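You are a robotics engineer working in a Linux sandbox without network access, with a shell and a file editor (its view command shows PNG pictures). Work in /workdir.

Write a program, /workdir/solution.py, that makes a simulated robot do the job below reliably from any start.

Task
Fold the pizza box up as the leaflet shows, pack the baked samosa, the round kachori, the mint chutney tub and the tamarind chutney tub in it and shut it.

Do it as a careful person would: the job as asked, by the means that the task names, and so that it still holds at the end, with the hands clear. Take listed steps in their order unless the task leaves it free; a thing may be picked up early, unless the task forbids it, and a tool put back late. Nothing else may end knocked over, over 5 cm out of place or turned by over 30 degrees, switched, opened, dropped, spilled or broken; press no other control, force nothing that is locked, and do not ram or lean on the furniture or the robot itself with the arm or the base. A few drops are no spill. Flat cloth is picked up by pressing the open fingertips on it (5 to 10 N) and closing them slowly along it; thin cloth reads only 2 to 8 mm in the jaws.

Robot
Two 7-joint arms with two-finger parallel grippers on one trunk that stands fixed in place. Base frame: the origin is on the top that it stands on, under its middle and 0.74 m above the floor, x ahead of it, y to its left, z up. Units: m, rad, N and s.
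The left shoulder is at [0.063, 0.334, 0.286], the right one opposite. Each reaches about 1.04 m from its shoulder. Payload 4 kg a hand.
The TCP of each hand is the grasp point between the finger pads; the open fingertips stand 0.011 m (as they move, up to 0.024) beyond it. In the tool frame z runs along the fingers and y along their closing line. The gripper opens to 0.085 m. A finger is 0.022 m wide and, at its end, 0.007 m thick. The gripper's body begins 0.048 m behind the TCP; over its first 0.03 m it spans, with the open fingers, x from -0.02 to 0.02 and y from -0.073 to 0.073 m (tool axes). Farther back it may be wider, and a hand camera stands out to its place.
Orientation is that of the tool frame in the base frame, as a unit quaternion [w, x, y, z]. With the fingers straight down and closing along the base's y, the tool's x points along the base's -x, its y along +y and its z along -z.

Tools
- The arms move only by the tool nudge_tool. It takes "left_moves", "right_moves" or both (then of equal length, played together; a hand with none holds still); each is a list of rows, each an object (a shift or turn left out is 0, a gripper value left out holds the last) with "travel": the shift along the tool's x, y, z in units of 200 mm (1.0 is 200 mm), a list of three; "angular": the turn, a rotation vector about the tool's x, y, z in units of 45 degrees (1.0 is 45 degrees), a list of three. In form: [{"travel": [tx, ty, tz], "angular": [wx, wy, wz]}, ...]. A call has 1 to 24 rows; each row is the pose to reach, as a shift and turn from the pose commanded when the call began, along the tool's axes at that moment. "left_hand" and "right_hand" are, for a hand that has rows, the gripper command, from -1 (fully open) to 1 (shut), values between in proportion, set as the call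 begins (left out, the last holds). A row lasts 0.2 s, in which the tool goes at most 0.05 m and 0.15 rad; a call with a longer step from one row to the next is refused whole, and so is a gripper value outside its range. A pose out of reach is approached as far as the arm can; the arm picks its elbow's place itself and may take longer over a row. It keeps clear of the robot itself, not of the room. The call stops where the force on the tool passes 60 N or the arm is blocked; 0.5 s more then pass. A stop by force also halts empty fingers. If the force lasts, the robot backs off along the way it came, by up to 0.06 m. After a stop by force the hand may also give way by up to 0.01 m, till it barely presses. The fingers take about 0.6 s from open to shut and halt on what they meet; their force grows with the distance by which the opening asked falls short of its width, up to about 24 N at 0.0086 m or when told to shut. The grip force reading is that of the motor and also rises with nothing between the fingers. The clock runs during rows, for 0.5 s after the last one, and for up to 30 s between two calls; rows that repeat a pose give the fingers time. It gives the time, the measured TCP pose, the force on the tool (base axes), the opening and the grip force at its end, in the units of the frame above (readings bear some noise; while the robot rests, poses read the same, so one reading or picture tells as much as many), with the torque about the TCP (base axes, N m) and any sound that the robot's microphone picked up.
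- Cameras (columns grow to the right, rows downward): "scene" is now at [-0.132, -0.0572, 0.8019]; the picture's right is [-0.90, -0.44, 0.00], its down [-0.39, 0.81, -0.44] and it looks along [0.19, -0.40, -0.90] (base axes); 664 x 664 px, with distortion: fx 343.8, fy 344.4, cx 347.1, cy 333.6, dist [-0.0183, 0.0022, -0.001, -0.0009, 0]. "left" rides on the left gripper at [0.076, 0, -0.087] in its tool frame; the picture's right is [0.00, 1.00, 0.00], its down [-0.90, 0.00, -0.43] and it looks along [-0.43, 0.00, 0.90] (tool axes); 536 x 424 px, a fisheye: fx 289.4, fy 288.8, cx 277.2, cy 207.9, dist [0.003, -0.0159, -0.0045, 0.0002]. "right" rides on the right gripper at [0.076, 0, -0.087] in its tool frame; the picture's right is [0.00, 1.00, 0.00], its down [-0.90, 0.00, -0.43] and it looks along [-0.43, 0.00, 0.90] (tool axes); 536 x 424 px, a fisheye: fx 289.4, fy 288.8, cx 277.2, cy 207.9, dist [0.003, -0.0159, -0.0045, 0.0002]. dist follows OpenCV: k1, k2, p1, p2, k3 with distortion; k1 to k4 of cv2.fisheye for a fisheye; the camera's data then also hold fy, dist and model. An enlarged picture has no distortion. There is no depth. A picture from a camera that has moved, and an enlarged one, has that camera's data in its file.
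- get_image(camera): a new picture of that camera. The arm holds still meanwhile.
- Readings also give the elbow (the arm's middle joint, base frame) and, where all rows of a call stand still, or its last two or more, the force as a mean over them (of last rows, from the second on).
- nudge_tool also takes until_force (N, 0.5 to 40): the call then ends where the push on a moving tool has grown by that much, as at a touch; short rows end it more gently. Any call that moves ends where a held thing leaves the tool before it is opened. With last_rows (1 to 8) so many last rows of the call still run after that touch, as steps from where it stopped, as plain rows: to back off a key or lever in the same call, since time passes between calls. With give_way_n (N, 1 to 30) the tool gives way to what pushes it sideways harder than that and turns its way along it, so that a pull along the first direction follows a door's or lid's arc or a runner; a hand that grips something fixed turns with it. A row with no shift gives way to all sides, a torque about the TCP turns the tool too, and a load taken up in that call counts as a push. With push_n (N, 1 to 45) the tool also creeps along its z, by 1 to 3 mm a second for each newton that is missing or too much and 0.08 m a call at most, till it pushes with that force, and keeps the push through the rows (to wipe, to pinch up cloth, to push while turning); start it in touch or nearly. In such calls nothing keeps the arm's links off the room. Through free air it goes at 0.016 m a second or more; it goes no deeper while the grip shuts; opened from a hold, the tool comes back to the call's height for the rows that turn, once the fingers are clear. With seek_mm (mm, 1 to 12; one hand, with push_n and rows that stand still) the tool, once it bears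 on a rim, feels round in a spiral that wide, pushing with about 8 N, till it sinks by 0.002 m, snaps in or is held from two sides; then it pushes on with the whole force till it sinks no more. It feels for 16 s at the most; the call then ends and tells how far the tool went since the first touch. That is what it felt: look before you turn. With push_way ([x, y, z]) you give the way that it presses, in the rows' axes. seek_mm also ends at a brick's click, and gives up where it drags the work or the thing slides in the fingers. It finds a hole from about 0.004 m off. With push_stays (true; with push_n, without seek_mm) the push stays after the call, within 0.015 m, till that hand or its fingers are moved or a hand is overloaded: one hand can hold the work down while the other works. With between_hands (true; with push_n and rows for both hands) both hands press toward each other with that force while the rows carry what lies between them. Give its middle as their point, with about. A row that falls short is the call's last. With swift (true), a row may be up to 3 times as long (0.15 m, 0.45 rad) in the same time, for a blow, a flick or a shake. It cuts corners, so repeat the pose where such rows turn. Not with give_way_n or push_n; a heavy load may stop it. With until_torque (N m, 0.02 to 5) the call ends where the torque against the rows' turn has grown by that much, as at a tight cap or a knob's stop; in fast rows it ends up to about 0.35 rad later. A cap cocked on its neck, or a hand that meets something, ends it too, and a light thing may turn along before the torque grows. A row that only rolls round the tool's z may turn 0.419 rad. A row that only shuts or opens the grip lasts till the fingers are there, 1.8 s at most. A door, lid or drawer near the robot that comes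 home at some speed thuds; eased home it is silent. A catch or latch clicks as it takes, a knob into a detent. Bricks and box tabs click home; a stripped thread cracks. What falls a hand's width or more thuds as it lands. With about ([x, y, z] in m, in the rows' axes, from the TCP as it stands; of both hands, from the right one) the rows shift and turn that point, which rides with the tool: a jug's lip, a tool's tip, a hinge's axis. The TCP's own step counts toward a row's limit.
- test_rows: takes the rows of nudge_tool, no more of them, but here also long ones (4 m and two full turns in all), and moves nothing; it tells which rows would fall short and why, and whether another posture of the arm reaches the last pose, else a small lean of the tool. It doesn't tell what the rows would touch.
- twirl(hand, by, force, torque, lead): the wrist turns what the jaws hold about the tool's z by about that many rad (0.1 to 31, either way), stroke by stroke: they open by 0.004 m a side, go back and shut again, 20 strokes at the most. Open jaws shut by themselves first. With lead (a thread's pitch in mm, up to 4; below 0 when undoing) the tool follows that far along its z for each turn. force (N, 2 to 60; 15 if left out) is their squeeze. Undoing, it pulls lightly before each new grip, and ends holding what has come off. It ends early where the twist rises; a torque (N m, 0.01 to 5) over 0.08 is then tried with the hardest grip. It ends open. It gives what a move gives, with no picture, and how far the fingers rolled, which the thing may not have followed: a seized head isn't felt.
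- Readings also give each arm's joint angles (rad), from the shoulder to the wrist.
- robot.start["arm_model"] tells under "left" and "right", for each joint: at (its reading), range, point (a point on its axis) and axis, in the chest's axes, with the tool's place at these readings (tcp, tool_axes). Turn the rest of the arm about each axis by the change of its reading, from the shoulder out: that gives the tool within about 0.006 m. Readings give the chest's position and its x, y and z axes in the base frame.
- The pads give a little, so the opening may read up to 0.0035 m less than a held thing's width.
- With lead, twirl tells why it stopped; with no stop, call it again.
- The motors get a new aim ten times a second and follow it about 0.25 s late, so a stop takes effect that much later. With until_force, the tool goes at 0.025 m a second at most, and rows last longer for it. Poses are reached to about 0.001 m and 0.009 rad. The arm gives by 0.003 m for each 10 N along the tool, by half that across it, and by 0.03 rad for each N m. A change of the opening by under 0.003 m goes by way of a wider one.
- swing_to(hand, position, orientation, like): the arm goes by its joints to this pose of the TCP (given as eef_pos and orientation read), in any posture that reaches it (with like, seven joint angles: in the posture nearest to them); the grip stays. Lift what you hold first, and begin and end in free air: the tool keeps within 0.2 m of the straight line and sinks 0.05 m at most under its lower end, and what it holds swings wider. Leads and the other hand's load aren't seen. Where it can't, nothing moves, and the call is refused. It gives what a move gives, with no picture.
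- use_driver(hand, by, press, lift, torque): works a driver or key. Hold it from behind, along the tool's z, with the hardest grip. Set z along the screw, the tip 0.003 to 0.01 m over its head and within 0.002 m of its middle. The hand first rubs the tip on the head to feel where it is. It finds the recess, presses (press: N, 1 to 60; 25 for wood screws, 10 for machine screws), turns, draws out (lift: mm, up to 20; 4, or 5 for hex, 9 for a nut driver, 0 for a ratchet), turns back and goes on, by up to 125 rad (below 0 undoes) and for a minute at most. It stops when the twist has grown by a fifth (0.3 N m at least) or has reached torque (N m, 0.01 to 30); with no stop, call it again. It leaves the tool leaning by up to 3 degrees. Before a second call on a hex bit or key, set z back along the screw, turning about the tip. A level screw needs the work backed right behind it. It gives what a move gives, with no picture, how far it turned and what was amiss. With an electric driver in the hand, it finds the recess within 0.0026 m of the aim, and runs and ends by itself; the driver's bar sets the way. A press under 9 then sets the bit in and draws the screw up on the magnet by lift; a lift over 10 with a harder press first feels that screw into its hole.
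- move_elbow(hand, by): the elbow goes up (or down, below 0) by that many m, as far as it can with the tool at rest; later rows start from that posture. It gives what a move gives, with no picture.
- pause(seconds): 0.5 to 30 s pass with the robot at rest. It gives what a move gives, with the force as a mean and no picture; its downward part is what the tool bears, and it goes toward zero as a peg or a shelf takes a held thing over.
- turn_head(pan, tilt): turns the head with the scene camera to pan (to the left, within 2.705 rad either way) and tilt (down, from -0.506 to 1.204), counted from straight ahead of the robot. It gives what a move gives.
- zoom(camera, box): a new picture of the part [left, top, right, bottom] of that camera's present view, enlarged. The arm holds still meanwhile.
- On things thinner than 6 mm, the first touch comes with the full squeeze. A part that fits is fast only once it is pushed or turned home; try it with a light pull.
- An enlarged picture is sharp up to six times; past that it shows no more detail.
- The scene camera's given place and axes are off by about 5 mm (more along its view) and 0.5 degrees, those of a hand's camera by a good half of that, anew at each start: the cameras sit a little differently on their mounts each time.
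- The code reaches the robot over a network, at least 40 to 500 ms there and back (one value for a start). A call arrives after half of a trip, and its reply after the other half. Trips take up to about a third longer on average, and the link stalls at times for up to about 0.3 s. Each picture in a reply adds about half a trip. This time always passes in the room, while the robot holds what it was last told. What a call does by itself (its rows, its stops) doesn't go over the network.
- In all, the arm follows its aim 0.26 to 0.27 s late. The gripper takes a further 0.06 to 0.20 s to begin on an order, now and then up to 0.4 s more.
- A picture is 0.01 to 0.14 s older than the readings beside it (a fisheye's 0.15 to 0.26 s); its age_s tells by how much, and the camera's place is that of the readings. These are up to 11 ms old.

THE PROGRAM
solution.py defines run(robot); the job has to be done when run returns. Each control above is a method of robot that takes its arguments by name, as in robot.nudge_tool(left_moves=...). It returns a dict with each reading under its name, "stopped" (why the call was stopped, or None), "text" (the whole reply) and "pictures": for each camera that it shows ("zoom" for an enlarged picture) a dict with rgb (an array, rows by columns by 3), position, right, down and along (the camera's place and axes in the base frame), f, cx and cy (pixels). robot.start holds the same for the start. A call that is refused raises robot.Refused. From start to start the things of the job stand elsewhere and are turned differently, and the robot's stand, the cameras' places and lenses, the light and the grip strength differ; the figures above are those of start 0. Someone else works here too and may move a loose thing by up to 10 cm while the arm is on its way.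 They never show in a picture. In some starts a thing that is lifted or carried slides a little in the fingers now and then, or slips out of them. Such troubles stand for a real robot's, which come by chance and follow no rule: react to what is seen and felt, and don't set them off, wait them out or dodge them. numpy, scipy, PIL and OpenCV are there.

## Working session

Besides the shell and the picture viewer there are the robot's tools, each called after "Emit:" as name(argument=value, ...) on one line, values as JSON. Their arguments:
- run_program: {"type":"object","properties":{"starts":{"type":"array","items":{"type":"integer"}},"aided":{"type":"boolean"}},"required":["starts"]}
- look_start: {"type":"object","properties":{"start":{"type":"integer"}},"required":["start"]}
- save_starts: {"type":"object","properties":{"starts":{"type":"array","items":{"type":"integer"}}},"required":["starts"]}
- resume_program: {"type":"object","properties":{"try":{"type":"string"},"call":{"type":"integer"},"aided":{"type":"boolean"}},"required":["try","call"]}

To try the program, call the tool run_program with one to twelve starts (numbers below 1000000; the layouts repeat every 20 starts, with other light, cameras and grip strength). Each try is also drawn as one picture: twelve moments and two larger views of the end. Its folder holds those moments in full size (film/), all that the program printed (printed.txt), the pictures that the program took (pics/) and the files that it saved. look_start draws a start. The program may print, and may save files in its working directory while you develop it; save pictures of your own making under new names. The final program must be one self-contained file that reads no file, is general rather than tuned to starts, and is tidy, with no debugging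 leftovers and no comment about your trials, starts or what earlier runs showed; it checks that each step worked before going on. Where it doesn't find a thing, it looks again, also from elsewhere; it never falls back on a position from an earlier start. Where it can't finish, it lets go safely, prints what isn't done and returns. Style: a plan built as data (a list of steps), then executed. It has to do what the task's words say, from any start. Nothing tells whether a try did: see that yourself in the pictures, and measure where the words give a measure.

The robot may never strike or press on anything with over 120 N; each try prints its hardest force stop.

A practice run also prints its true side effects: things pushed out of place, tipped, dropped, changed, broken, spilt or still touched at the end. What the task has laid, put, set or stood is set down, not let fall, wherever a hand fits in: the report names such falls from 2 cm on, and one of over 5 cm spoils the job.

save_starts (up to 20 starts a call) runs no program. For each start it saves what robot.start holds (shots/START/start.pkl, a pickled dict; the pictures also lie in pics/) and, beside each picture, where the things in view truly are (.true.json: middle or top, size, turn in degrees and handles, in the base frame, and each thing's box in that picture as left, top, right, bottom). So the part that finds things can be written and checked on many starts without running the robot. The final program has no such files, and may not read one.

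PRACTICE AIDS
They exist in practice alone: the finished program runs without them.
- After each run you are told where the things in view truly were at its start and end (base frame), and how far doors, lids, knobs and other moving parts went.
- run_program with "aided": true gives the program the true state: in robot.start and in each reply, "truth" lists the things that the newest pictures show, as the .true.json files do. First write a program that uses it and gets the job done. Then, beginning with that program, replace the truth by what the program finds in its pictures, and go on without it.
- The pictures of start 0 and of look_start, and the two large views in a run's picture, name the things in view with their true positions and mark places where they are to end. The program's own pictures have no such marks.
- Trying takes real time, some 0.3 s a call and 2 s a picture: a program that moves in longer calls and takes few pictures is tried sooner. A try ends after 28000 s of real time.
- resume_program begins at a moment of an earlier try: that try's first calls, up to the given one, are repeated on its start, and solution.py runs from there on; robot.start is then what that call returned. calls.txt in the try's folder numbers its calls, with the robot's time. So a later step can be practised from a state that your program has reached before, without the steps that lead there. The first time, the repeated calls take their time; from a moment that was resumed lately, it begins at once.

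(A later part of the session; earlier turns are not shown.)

```bash
cd /workdir; ls; ls dev dev/src; wc -l dev/src/*; cat dev/x.sh; cat dev/src/00_head.py dev/src/10_arm.py
```

```text
__pycache__
dev
my
pics
runs
shots
solution.py
start0
dev:
aid.py
cam.py
cma.py
e1.py
e10.py
e11.py
e12.py
e2.py
e3.py
e4.py
e5.py
e6.py
e7.py
e8.py
e9.py
fake.py
kin0.py
mont.py
ov.py
sim.py
src
t1.py
t10.py
t11.py
t12.py
t13.py
t14.py
t15.py
t16.py
t17.py
t18.py
t2.py
t3.py
t4.py
t5.py
t6.py
t7.py
t8.py
t9.py
truescene.py
x.sh
xlib.py

dev/src:
00_head.py
10_arm.py
20_box.py
50_plan.py
60_job.py
  110 dev/src/00_head.py
  198 dev/src/10_arm.py
   69 dev/src/20_box.py
  135 dev/src/50_plan.py
  500 dev/src/60_job.py
 1012 total
#!/bin/bash
# dev/x.sh files... : experiment build
cd /workdir; cat dev/src/[0-6]*.py "$@" > solution.py; python3 -m py_compile solution.py
"""Fold a flat pizza box as its leaflet shows, pack four snacks in it and shut it.

Lengths are in metres, forces in newtons, and angles in degrees unless a name says otherwise.
"""
import itertools
from collections import namedtuple

import cv2
import numpy as np
from numpy.linalg import inv, norm
from scipy import ndimage
from scipy.optimize import least_squares
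from scipy.spatial import cKDTree
from scipy.spatial.transform import Rotation

HANDS = ("left", "right")
OTHER = {"left": "right", "right": "left"}


class Failed(Exception):
    """A step could not be done."""


# ---------------------------------------------------------------- poses

def frame(rotation=np.eye(3), origin=(0, 0, 0)):
    pose = np.eye(4)
    pose[:3, :3], pose[:3, 3] = rotation, origin
    return pose


def shift(x=0.0, y=0.0, z=0.0):
    return frame(origin=(x, y, z))


def sin(angle):
    return np.sin(np.radians(angle))


def cos(angle):
    return np.cos(np.radians(angle))


def rx(a):
    return frame([[1, 0, 0], [0, cos(a), -sin(a)], [0, sin(a), cos(a)]])


def ry(a):
    return frame([[cos(a), 0, sin(a)], [0, 1, 0], [-sin(a), 0, cos(a)]])


def rz(a):
    return frame([[cos(a), -sin(a), 0], [sin(a), cos(a), 0], [0, 0, 1]])


def turn_of(vector):
    return Rotation.from_rotvec(vector).as_matrix()


def vector_of(rotation):
    return Rotation.from_matrix(rotation).as_rotvec()


def place(pose, points):
    return np.asarray(points, float) @ pose[:3, :3].T + pose[:3, 3]


def heading(pose):
    return np.degrees(np.arctan2(pose[1, 0], pose[0, 0]))


def wrap(angle):
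    return (angle + 180) % 360 - 180


def unit(vectors):
    return vectors / np.maximum(norm(vectors, axis=-1, keepdims=True), 1e-9)


DOWN = frame(np.diag([-1.0, 1.0, -1.0]))


def lean_and_yaw(pose):
    """Split a tool's orientation into its lean off the vertical (a rotation vector) and its yaw."""
    along = pose[:3, 2]
    lean = unit(np.cross([0, 0, -1.0], along)) * np.arccos(np.clip(-along[2], -1, 1))
    return lean, heading(turn_of(-lean) @ pose[:3, :3] @ DOWN[:3, :3])


def line(start, goal, stride=0.046, turns=0):
    """Poses from start (left out) to goal, a row apart; turns adds whole turns of yaw."""
    (lean0, yaw0), (lean1, yaw1) = lean_and_yaw(start), lean_and_yaw(goal)
    spin = wrap(yaw1 - yaw0) + 360 * turns
    travel = goal[:3, 3] - start[:3, 3]
    count = int(np.ceil(max(norm(travel) / stride, (norm(lean1 - lean0) + abs(np.radians(spin))) / 0.14, 0.5)))
    return [frame(turn_of(lean0 + s * (lean1 - lean0)), start[:3, 3] + s * travel) @ rz(yaw0 + s * spin) @ DOWN
            for s in np.arange(1, count + 1) / count]


def through(start, poses, stride=0.046):
    rows = [start]
    for pose in poses:
        rows += line(rows[-1], pose, stride)
    return rows[1:]


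def raised(pose, by):
    return shift(z=by) @ pose


# ---------------------------------------------------------------- the arms

OPEN = 0.085                     # widest opening of the jaws
PAD_HALF, PAD_THICK = 0.011, 0.0075
STIFFNESS = 1900.0               # N/m with which a fingertip resists being pushed off its aim
TRUNK = np.array([(-0.03 - 0.07 * z, 0, z, 0.055) for z in np.arange(0.03, 0.9, 0.05)])


def tip_length(width):
    """How far the fingertips stand beyond the TCP at this opening."""
    return np.sqrt(0.059 ** 2 - (width / 2 - 0.005) ** 2) - 0.0348


def hand_balls(width):
    """The hand as balls (x, y, z, radius) in the tool frame. The first four are the pads."""
    tip, half = tip_length(width), width / 2
    pairs = [(0, half + 0.004, tip - 0.011, 0.010), (0, half + 0.007, tip - 0.028, 0.012),
             (0, half + 0.008, tip - 0.050, 0.017), (0, half + 0.026, tip - 0.052, 0.015),
             (0, 0.045 + half / 2.6, tip - 0.076, 0.016), (0, 0.020, -0.068, 0.023),
             (0, 0.050, -0.085, 0.018), (0.045, 0.025, -0.165, 0.030)]
    singles = [(0, 0, -0.100, 0.040), (0.076, 0, -0.095, 0.021), (0.050, 0, -0.115, 0.020),
               (0, 0, -0.135, 0.041), (0, 0, -0.175, 0.043), (0, 0, -0.22, 0.045), (0, 0, -0.265, 0.050)]
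    return np.array([(x, s * y, z, r) for x, y, z, r in pairs for s in (1, -1)] + singles)


def gaps(balls, others):
    """Least gap between every set of balls (n, a, 4) and every other one (m, b, 4), as (n, m)."""
    a, b = balls.reshape(-1, 4).astype(np.float32), others.reshape(-1, 4).astype(np.float32)
    square = (a[:, :3] ** 2).sum(1)[:, None] + (b[:, :3] ** 2).sum(1) - 2 * a[:, :3] @ b[:, :3].T
    gap = np.sqrt(np.maximum(square, 0)) - a[:, 3:] - b[:, 3]
    return gap.reshape(len(balls), -1, len(b)).min(1).reshape(len(balls), len(others), -1).min(2)


class Arm:
    """Kinematics and bulk of one arm. All methods work on whole arrays of postures or poses."""

    def __init__(self, model, chest):
        self.at, self.limits = np.array(model["at"]), np.array(model["range"])
        self.points = place(chest, model["point"])
        self.axes = unit(np.array(model["axis"]) @ chest[:3, :3].T)
        self.tool = chest @ frame(np.array(model["tool_axes"]).T, model["tcp"])
        self.shoulder = np.r_[self.points[0, :2], self.points[1, 2]]
        self.upper, self.fore = norm(self.points[3] - self.points[1]), norm(self.points[5] - self.points[3])
        self.hand = norm(self.tool[:3, 3] - self.points[5])
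        self.wrist_axis = unit(np.cross(self.points[5] - self.points[3], self.tool[:3, 2])) @ self.tool[:3, :3]
        self.stub = np.array([np.r_[self.shoulder - (0, 0, drop), radius]
                              for drop, radius in [(0, 0.062)] + [(drop, 0.052) for drop in np.arange(0.05, 0.3, 0.04)]])

    def forward(self, joints):
        """Tool poses, joint points and joint axes for postures (n, 7)."""
        pose = np.tile(np.eye(4), (len(joints), 1, 1))
        points, axes = np.empty((2, len(joints), 7, 3))
        for i, (point, axis) in enumerate(zip(self.points, self.axes)):
            points[:, i], axes[:, i] = pose[:, :3, :3] @ point + pose[:, :3, 3], pose[:, :3, :3] @ axis
            cross, angle = np.cross(np.eye(3), axis), (joints[:, i] - self.at[i])[:, None, None]
            step = np.tile(np.eye(4), (len(joints), 1, 1))
            step[:, :3, :3] += np.sin(angle) * cross + (1 - np.cos(angle)) * cross @ cross
            step[:, :3, 3] = point - step[:, :3, :3] @ point
            pose = pose @ step
        return pose @ self.tool, points, axes

    def follow(self, joints, paths):
        """Predict the least joint motion along paths (n, k, 4, 4): postures, elbows and the misses."""
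        joints = np.tile(joints, (len(paths), 1))
        postures, elbows, misses = [], [], []
        for goal in paths.swapaxes(0, 1):
            for last in (False, False, False, True):
                pose, points, axes = self.forward(joints)
                error = np.c_[goal[:, :3, 3] - pose[:, :3, 3],
                              np.cross(pose[:, :3, :3], goal[:, :3, :3], axis=1).sum(2) / 2]
                if not last:
                    columns = np.concatenate([np.cross(axes, pose[:, None, :3, 3] - points), axes], 2)
                    gain = np.linalg.solve(columns.swapaxes(1, 2) @ columns + 1e-4 * np.eye(6), error[..., None])
                    joints = np.clip(joints + np.clip((columns @ gain)[..., 0], -0.25, 0.25), *self.limits.T)
            postures.append(joints)
            elbows.append(points[:, 3])
            misses.append(norm(error * (1, 1, 1, 0.2, 0.2, 0.2), axis=1))
        return np.stack(postures, 1), np.stack(elbows, 1), np.stack(misses, 1)

    def elbow_up(self, poses):
        """The highest elbow for each tool pose of paths (..., k, 4, 4), and how much reach is to spare there."""
        reach = poses[..., :3, 3] - self.hand * poses[..., :3, 2] - self.shoulder
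        length, along = norm(reach, axis=-1, keepdims=True), unit(reach)
        foot = np.clip((length ** 2 + self.upper ** 2 - self.fore ** 2) / (2 * length), -self.upper, self.upper)
        elbow = foot * along + np.sqrt(self.upper ** 2 - foot ** 2) * unit((0, 0, 1) - along * along[..., 2:])
        nearest = np.sqrt(self.upper ** 2 + self.fore ** 2 + 2 * self.upper * self.fore * np.cos(self.limits[3, 1]))
        bend = np.arccos(np.clip((unit(reach - elbow) * poses[..., :3, 2]).sum(-1), -1, 1))
        wrist_axis = (np.cross(reach - elbow, poses[..., :3, 2])[..., None] * poses[..., :3, :3]).sum(-2)
        roll = np.arctan2(np.cross(wrist_axis, self.wrist_axis)[..., 2], wrist_axis @ self.wrist_axis)
        roll = np.unwrap((self.at[6] + roll * (self.axes[6] @ self.tool[:3, 2]) + np.pi) % (2 * np.pi) - np.pi)
        spare = np.minimum.reduce([length[..., 0] - nearest, self.upper + self.fore - 0.01 - length[..., 0],
                                   0.1 * (self.limits[5, 1] - bend), norm(reach[..., :2], axis=-1) - 0.15,
                                   0.06 * (self.limits[6, 1] - 0.13 - np.abs(roll))])
        self.roll = roll
        return self.shoulder + elbow, spare

    def balls(self, poses, elbows, width):
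        """The hand, forearm and upper arm as balls (..., b, 4)."""
        hand = hand_balls(width)
        wrists = poses[..., :3, 3] - self.hand * poses[..., :3, 2]
        centres = [hand[:, :3] @ poses[..., :3, :3].swapaxes(-1, -2) + poses[..., None, :3, 3]]
        for start, end, count in ((wrists, elbows, 6), (elbows, self.shoulder, 7)):
            centres.append(start[..., None, :] + (np.arange(count) / count)[:, None] * (end - start)[..., None, :])
        centres = np.concatenate(centres, -2)
        radii = np.r_[hand[:, 3], 0.055, 0.048, 0.045, 0.045, 0.048, 0.055, 0.062, 0.055, [0.05] * 5]
        return np.concatenate([centres, np.broadcast_to(radii[:, None], centres.shape[:-1] + (1,))], -1)


def rows_from(start, poses):
    return [dict(travel=(step[:3, 3] / 0.2).tolist(), angular=(vector_of(step[:3, :3]) / (np.pi / 4)).tolist())
            for step in inv(start) @ np.array(poses)]


class Rig:
    """The robot behind poses in the base frame. It keeps track of where each hand was told to be."""

    def __init__(self, robot):
        self.robot, self.reading = robot, robot.start
        chest = frame(np.array(robot.start["chest axes"]).T, robot.start["chest position"])
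        self.arms = {hand: Arm(robot.start["arm_model"][hand], chest) for hand in HANDS}
        self.aim = {hand: self.pose(hand) for hand in HANDS}
        self.width = {hand: OPEN for hand in HANDS}
        self.heard, self.laden = "", False

    def pose(self, hand):
        w, x, y, z = self.reading[hand + "_orientation"]
        return frame(Rotation.from_quat([x, y, z, w]).as_matrix(), self.reading[hand + "_eef_pos"])

    def force(self, hand):
        return np.array(self.reading[hand + "_ft_force"])

    def opening(self, hand):
        return self.reading[hand + "_grip_width"]

    def joints(self, hand):
        return np.array(self.reading[hand + "_joint angles"])

    def balls(self, hand):
        elbow = self.arms[hand].forward(self.joints(hand)[None])[1][0, 3]
        return self.arms[hand].balls(self.pose(hand), elbow, self.width[hand])

    def call(self, tool, **arguments):
        self.reading = getattr(self.robot, tool)(**arguments)
        self.heard += "".join(text for text in self.reading["text"].splitlines() if "click" in text)
        return self.reading["stopped"]

    def move(self, hand, poses, width=None, stride=0.046, **options):
        """Go through the poses; returns why the hand stopped early, or None."""
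        rows = through(self.aim[hand], poses, stride)
        if width is not None:
            self.width[hand] = width
            options[hand + "_hand"] = float(np.clip(1 - 2 * width / OPEN, -1, 1))
        for part in np.array_split(np.array(rows), (len(rows) + 23) // 24):
            options[hand + "_moves"] = rows_from(self.aim[hand], part)
            stopped = self.call("nudge_tool", **options)
            options.pop(hand + "_hand", None)
            here = self.pose(hand)
            if stopped and "row's line" in stopped:
                fine = np.array(through(self.aim[hand], part, 0.0002))
                self.aim[hand] = fine[np.argmin(norm(fine[:, :3, 3] - here[:3, 3], axis=1))]
            elif stopped or "out of reach" in self.reading["text"]:
                self.aim[hand] = here
                stopped = stopped or "out of reach"
            else:
                self.aim[hand] = part[-1]
            if stopped:
                return stopped
        return None

    def go(self, hand, poses, width=None, stride=0.046):
        """A move that has to arrive. Card that springs out of the jaws on the way is no reason to stop."""
        stopped = self.move(hand, poses, width, stride)
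        if stopped and "left the tool" in stopped and not self.laden:
            stopped = self.move(hand, poses[-1:], width, stride)
        if stopped:
            raise Failed(f"the {hand} hand did not arrive: {stopped}")

    def can(self, hand, poses):
        """Whether the robot itself finds these poses within its reach, one after the other."""
        rows = through(self.aim[hand], poses)
        rows = [rows[i] for i in np.unique(np.linspace(len(rows) - 1, 0, 24).round().astype(int))]
        try:
            return "fall short" not in self.robot.test_rows(**{hand + "_moves": rows_from(self.aim[hand], rows)})["text"]
        except self.robot.Refused:
            return True

    def touch(self, hand, goal, force):
        """Feel towards the goal; tells whether something was met. The aim runs ahead of the hand."""
        ahead = shift(*0.008 * unit(goal[:3, 3] - self.aim[hand][:3, 3])) @ goal
        stopped = self.move(hand, [ahead], stride=0.0035, until_force=force)
        if stopped and "as was asked" not in stopped:
            raise Failed(f"the {hand} hand did not arrive: {stopped}")
        return bool(stopped)

    def picture(self, camera):
        return self.robot.get_image(camera=camera)["pictures"][camera]
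```

```bash
cd /workdir; cat dev/src/20_box.py dev/src/50_plan.py
```

```text
# ---------------------------------------------------------------- the box
# The box's frame lies on the counter under the floor's middle, with y towards the lid. A panel's
# frame lies in the middle of its crease, with x out to its free edge and z out of its inner face.

CARD = 0.003
Panel = namedtuple("Panel", "parent crease outline")


def mirrored(*corners):
    return np.array(list(corners) + [(x, -y) for x, y in reversed(corners)])


def make_panels():
    ear = np.array([(0, -0.023), (0.058, -0.023), (0.058, 0.012), (0.042, 0.023), (0, 0.023)])
    wing = np.array([(0, -0.084), (0.0424, -0.068), (0.0424, 0.037), (0.036, 0.053), (0.026, 0.067), (0, 0.085)])
    panels = {
        "floor": Panel(None, shift(z=CARD / 2), mirrored((-0.0915, 0.0965), (0.0915, 0.0965))),
        "front wall": Panel("floor", shift(y=-0.0965) @ rz(-90), mirrored((0, 0.0915), (0.051, 0.0915))),
        "wall top": Panel("front wall", shift(0.051), mirrored((0, 0.088), (0.0067, 0.088))),
        "inner wall": Panel("wall top", shift(0.0067), mirrored((0, 0.088), (0.0485, 0.0855))),
        "back wall": Panel("floor", shift(y=0.0965) @ rz(90), mirrored((0, 0.0915), (0.0512, 0.0915))),
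        "lid": Panel("back wall", shift(0.0512), mirrored((0, 0.087), (0.1826, 0.087))),
        "flap": Panel("lid", shift(0.1826), mirrored((0, 0.0826), (0.043, 0.0706))),
    }
    for name, s in (("right", 1), ("left", -1)):
        side = name + " side"
        panels[side] = Panel("floor", shift(s * 0.0915) @ rz(90 - s * 90), mirrored((0, 0.0935), (0.050, 0.0935)))
        for end, e in (("front", -s), ("back", s)):
            panels[f"{name} {end} ear"] = Panel(side, shift(0.025, e * 0.0935) @ rz(e * 90), ear * (1, -e))
        panels[name + " wing"] = Panel("lid", shift(0.0913, -s * 0.087) @ rz(-s * 90), wing * (1, -s))
    return panels


PANELS = make_panels()


def length_of(name):
    return PANELS[name].outline[:, 0].max()


class Box:
    """Where the box lies and how far each panel is folded."""

    def __init__(self, pose, angles=()):
        self.pose, self.angles = pose, {**dict.fromkeys(PANELS, 0.0), **dict(angles)}

    def folded(self, angles):
        return Box(self.pose, {**self.angles, **angles})

    def panels(self):
        poses = {None: self.pose}
        for name, panel in PANELS.items():
            poses[name] = poses[panel.parent] @ panel.crease @ ry(-self.angles[name])
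        return {name: poses[name] for name in PANELS}

    def crease(self, name):
        """The panel's frame as it would be if it were not folded."""
        return self.panels()[name] @ ry(self.angles[name])

    def distance(self, points, skip=()):
        nearest = np.full(points.shape[:-1], np.inf)
        for name, pose in self.panels().items():
            if name not in skip:
                local, outline = place(inv(pose), points), PANELS[name].outline
                beyond = local[..., :2] - np.clip(local[..., :2], outline.min(0), outline.max(0))
                nearest = np.minimum(nearest, np.sqrt((beyond ** 2).sum(-1) + local[..., 2] ** 2) - CARD / 2)
        return nearest


# ---------------------------------------------------------------- choosing hands and routes

Way = namedtuple("Way", "cost style poses")          # one way for a hand to do its part of a step
Choice = namedtuple("Choice", "score hand way balls")
Stance = namedtuple("Stance", "pose joints balls")
APART = 0.02                                         # the least gap between the two arms
ROOMY = 0.03                                         # a gap beyond which more room is of no use


def ways(path, styles):
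    """The ways along path(*style) for all combinations of styles, each a dict of value: cost."""
    return [Way(sum(options[value] for options, value in zip(styles, style)), style, np.array(path(*style)))
            for style in itertools.product(*styles)]


def crossings(start, goal, height, bow):
    """Rows up to a height, across in a bow away from the robot, and down, with the wrist turning either way."""
    top = [raised(pose, max(0, height - pose[2, 3])) for pose in (start, goal)]
    for turns in (0, -np.sign(wrap(lean_and_yaw(goal)[1] - lean_and_yaw(start)[1]))):
        across = line(*top, 0.036 if bow else 0.046, turns)
        arch = bow * np.sin(np.linspace(0, np.pi, len(across) + 1))[1:]
        yield ((line(start, top[0]) if top[0][2, 3] > start[2, 3] else [])
               + [shift(out) @ pose for out, pose in zip(arch, across)]
               + (line(top[1], goal) if top[1][2, 3] > goal[2, 3] else []))


class Planner:
    """Finds which hand does what, and collision-free routes there."""

    def __init__(self, rig, scene):
        self.rig, self.scene = rig, scene

    def room(self, hand, balls, skip=(), box=None):
        """Least gap of each posture (..., b, 4) from all but the other arm; pads may touch the work."""
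        centres, radii = balls[..., :3], balls[..., 3]
        gap = self.scene.distance(centres, skip) - radii
        work = np.minimum((box or self.scene.box).distance(centres, skip), centres[..., 2]) - radii
        gap[..., 4:] = np.minimum(gap, work + 0.012)[..., 4:]
        fixed = np.r_[TRUNK, self.rig.arms[OTHER[hand]].stub]
        own = self.rig.arms[hand].stub
        gap[..., :-2] = np.minimum(gap[..., :-2], gaps(balls[..., :-2, :].reshape(-1, 1, 4), fixed[None])
                                   .reshape(gap[..., :-2].shape))
        gap[..., :-10] = np.minimum(gap[..., :-10], gaps(balls[..., :-10, :].reshape(-1, 1, 4), own[None])
                                    .reshape(gap[..., :-10].shape))
        return gap.min(-1)

    def rank(self, hand, options, width, skip=(), box=None, keep=40):
        """The best of the ways that this hand can reach with room to spare."""
        arm, poses = self.rig.arms[hand], np.array([way.poses for way in options])
        elbows, spare = arm.elbow_up(poses)
        reached = np.flatnonzero(spare.min(1) > 0.005)
        if not len(reached):
            return []
        balls = arm.balls(poses[reached], elbows[reached], width)
        room = self.room(hand, balls, skip, box).min(1)
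        choices = [Choice(min(gap, ROOMY) + min(spare[i].min(), ROOMY) / 2 - options[i].cost, hand, options[i], body)
                   for i, gap, body in zip(reached, room, balls) if gap > 0.006]
        return sorted(choices, key=lambda choice: -choice.score)[:keep]

    def pairs(self, work, width, holds, skip=(), box=None):
        """(score, worker's choice, holder's choice) for all that go together, the best first."""
        found = []
        for hand in HANDS:
            workers = self.rank(hand, work, width, skip, box, keep=24)
            holders = workers and self.rank(OTHER[hand], holds, 0.0, box=box, keep=300)
            if holders:
                bodies = np.array([choice.balls[-1] for choice in holders])
                for worker in workers:
                    apart = gaps(worker.balls, bodies).min(0) - APART
                    scores = np.minimum(apart, ROOMY) + [choice.score for choice in holders]
                    found += [(worker.score + scores[i], worker, holders[i])
                              for i in np.argsort(-np.where(apart > 0, scores, -1))[:2] if apart[i] > 0]
        return sorted(found, key=lambda pair: -pair[0])

    def stance(self, hand):
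        return Stance(self.rig.aim[hand], self.rig.joints(hand), self.rig.balls(hand))

    def route(self, hand, stance, poses, width, other, load=0.0):
        """Rows from a stance to poses[0] after which the other poses can follow, and the last stance.

        load is how far something held hangs below the TCP. Without such rows the result is None.
        """
        start, goal, side = stance.pose, poses[0], 1 if hand == "left" else -1
        direct = [rows for height, bow in ((0, 0), (0.16, 0), (0.16, 0.12), (0.23, 0), (0.23, 0.12), (0.30, 0), (0.30, 0.12), (0.40, 0))
                  for rows in crossings(start, goal, height, bow)]
        found = self.best_route(hand, stance, direct, poses, width, other, load)
        if not found:
            steps = (-0.1 * start[:3, 2], (0, 0.12 * side, 0.04), (0.1, 0.05 * side, 0.04))
            found = self.best_route(hand, stance, [
                line(start, shift(*step) @ start) + rows for step in steps for height in (0.16, 0.32)
                for rows in crossings(shift(*step) @ start, goal, height, 0)], poses, width, other, load)
        return found

    def best_route(self, hand, stance, routes, poses, width, other, load):
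        arm, goal, tail = self.rig.arms[hand], poses[0], through(poses[0], poses[1:], 0.1)
        longest = max(map(len, routes))
        paths = np.array([rows + [goal] * (longest - len(rows)) + tail for rows in routes])
        joints, elbows, misses = arm.follow(stance.joints, paths)
        balls = arm.balls(paths, elbows, width)
        moving = balls[:, :longest]
        pads = moving[:, :, :4, :3] - (0, 0, load)
        near = np.minimum(self.scene.box.distance(pads), self.scene.distance(pads)) - (0.03 if load else 0.012)
        gap = np.minimum(self.room(hand, moving), near.min(-1) + 0.01)
        apart = gaps(balls.reshape(-1, *balls.shape[2:]), other[None]).reshape(len(routes), -1)
        apart -= APART + np.minimum(apart[:, :1] - APART - 0.012, 0) * (np.arange(apart.shape[1]) < 3)
        gap = np.minimum(gap - np.minimum(gap[:, :1] - 0.012, 0), apart[:, :longest] + 0.004).min(1)
        slack = (arm.limits[:, 1] - np.abs(joints))[..., [0, 2, 4, 6]].min(2)
        good = ((misses.max(1) < 0.004) & (gap > 0.008) & (apart.min(1) > -0.004)
                & (slack[:, longest - 1:].min(1) > 0.15) & (np.abs(np.diff(joints, axis=1)).max((1, 2)) < 0.5))
        if not good.any():
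            return None
        merit = np.minimum(gap, ROOMY) + 0.02 * np.minimum(slack.min(1), 0.5) - [0.0004 * len(rows) for rows in routes]
        best = np.argmax(np.where(good, merit, -np.inf))
        return routes[best], Stance(poses[-1], joints[best, -1], balls[best, -1])

    def parkings(self, hand, stance, other):
        """Routes to places high up on the hand's own side."""
        side = 1 if hand == "left" else -1
        for x, y in ((0.42, 0.30), (0.38, 0.55), (0.25, 0.72), (0.50, 0.12)):
            for yaw in (0, 90 * side, -90 * side):
                pose = shift(x, side * y, 0.32) @ rz(yaw) @ DOWN
                found = self.route(hand, stance, [pose], self.rig.width[hand], other)
                if found:
                    yield found
                    break

    def approach(self, hand, poses, width, load=0.0):
        """Moves (hand, rows) that bring a hand to poses[0], with the other making way if it has to."""
        own, other = self.stance(hand), self.stance(OTHER[hand])
        for rows, aside in itertools.chain([(None, other)], self.parkings(OTHER[hand], other, own.balls)):
            found = self.route(hand, own, poses, width, aside.balls, load)
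            if found:
                yield [(OTHER[hand], rows)] * bool(rows) + [(hand, found[0])], found[1], aside
```

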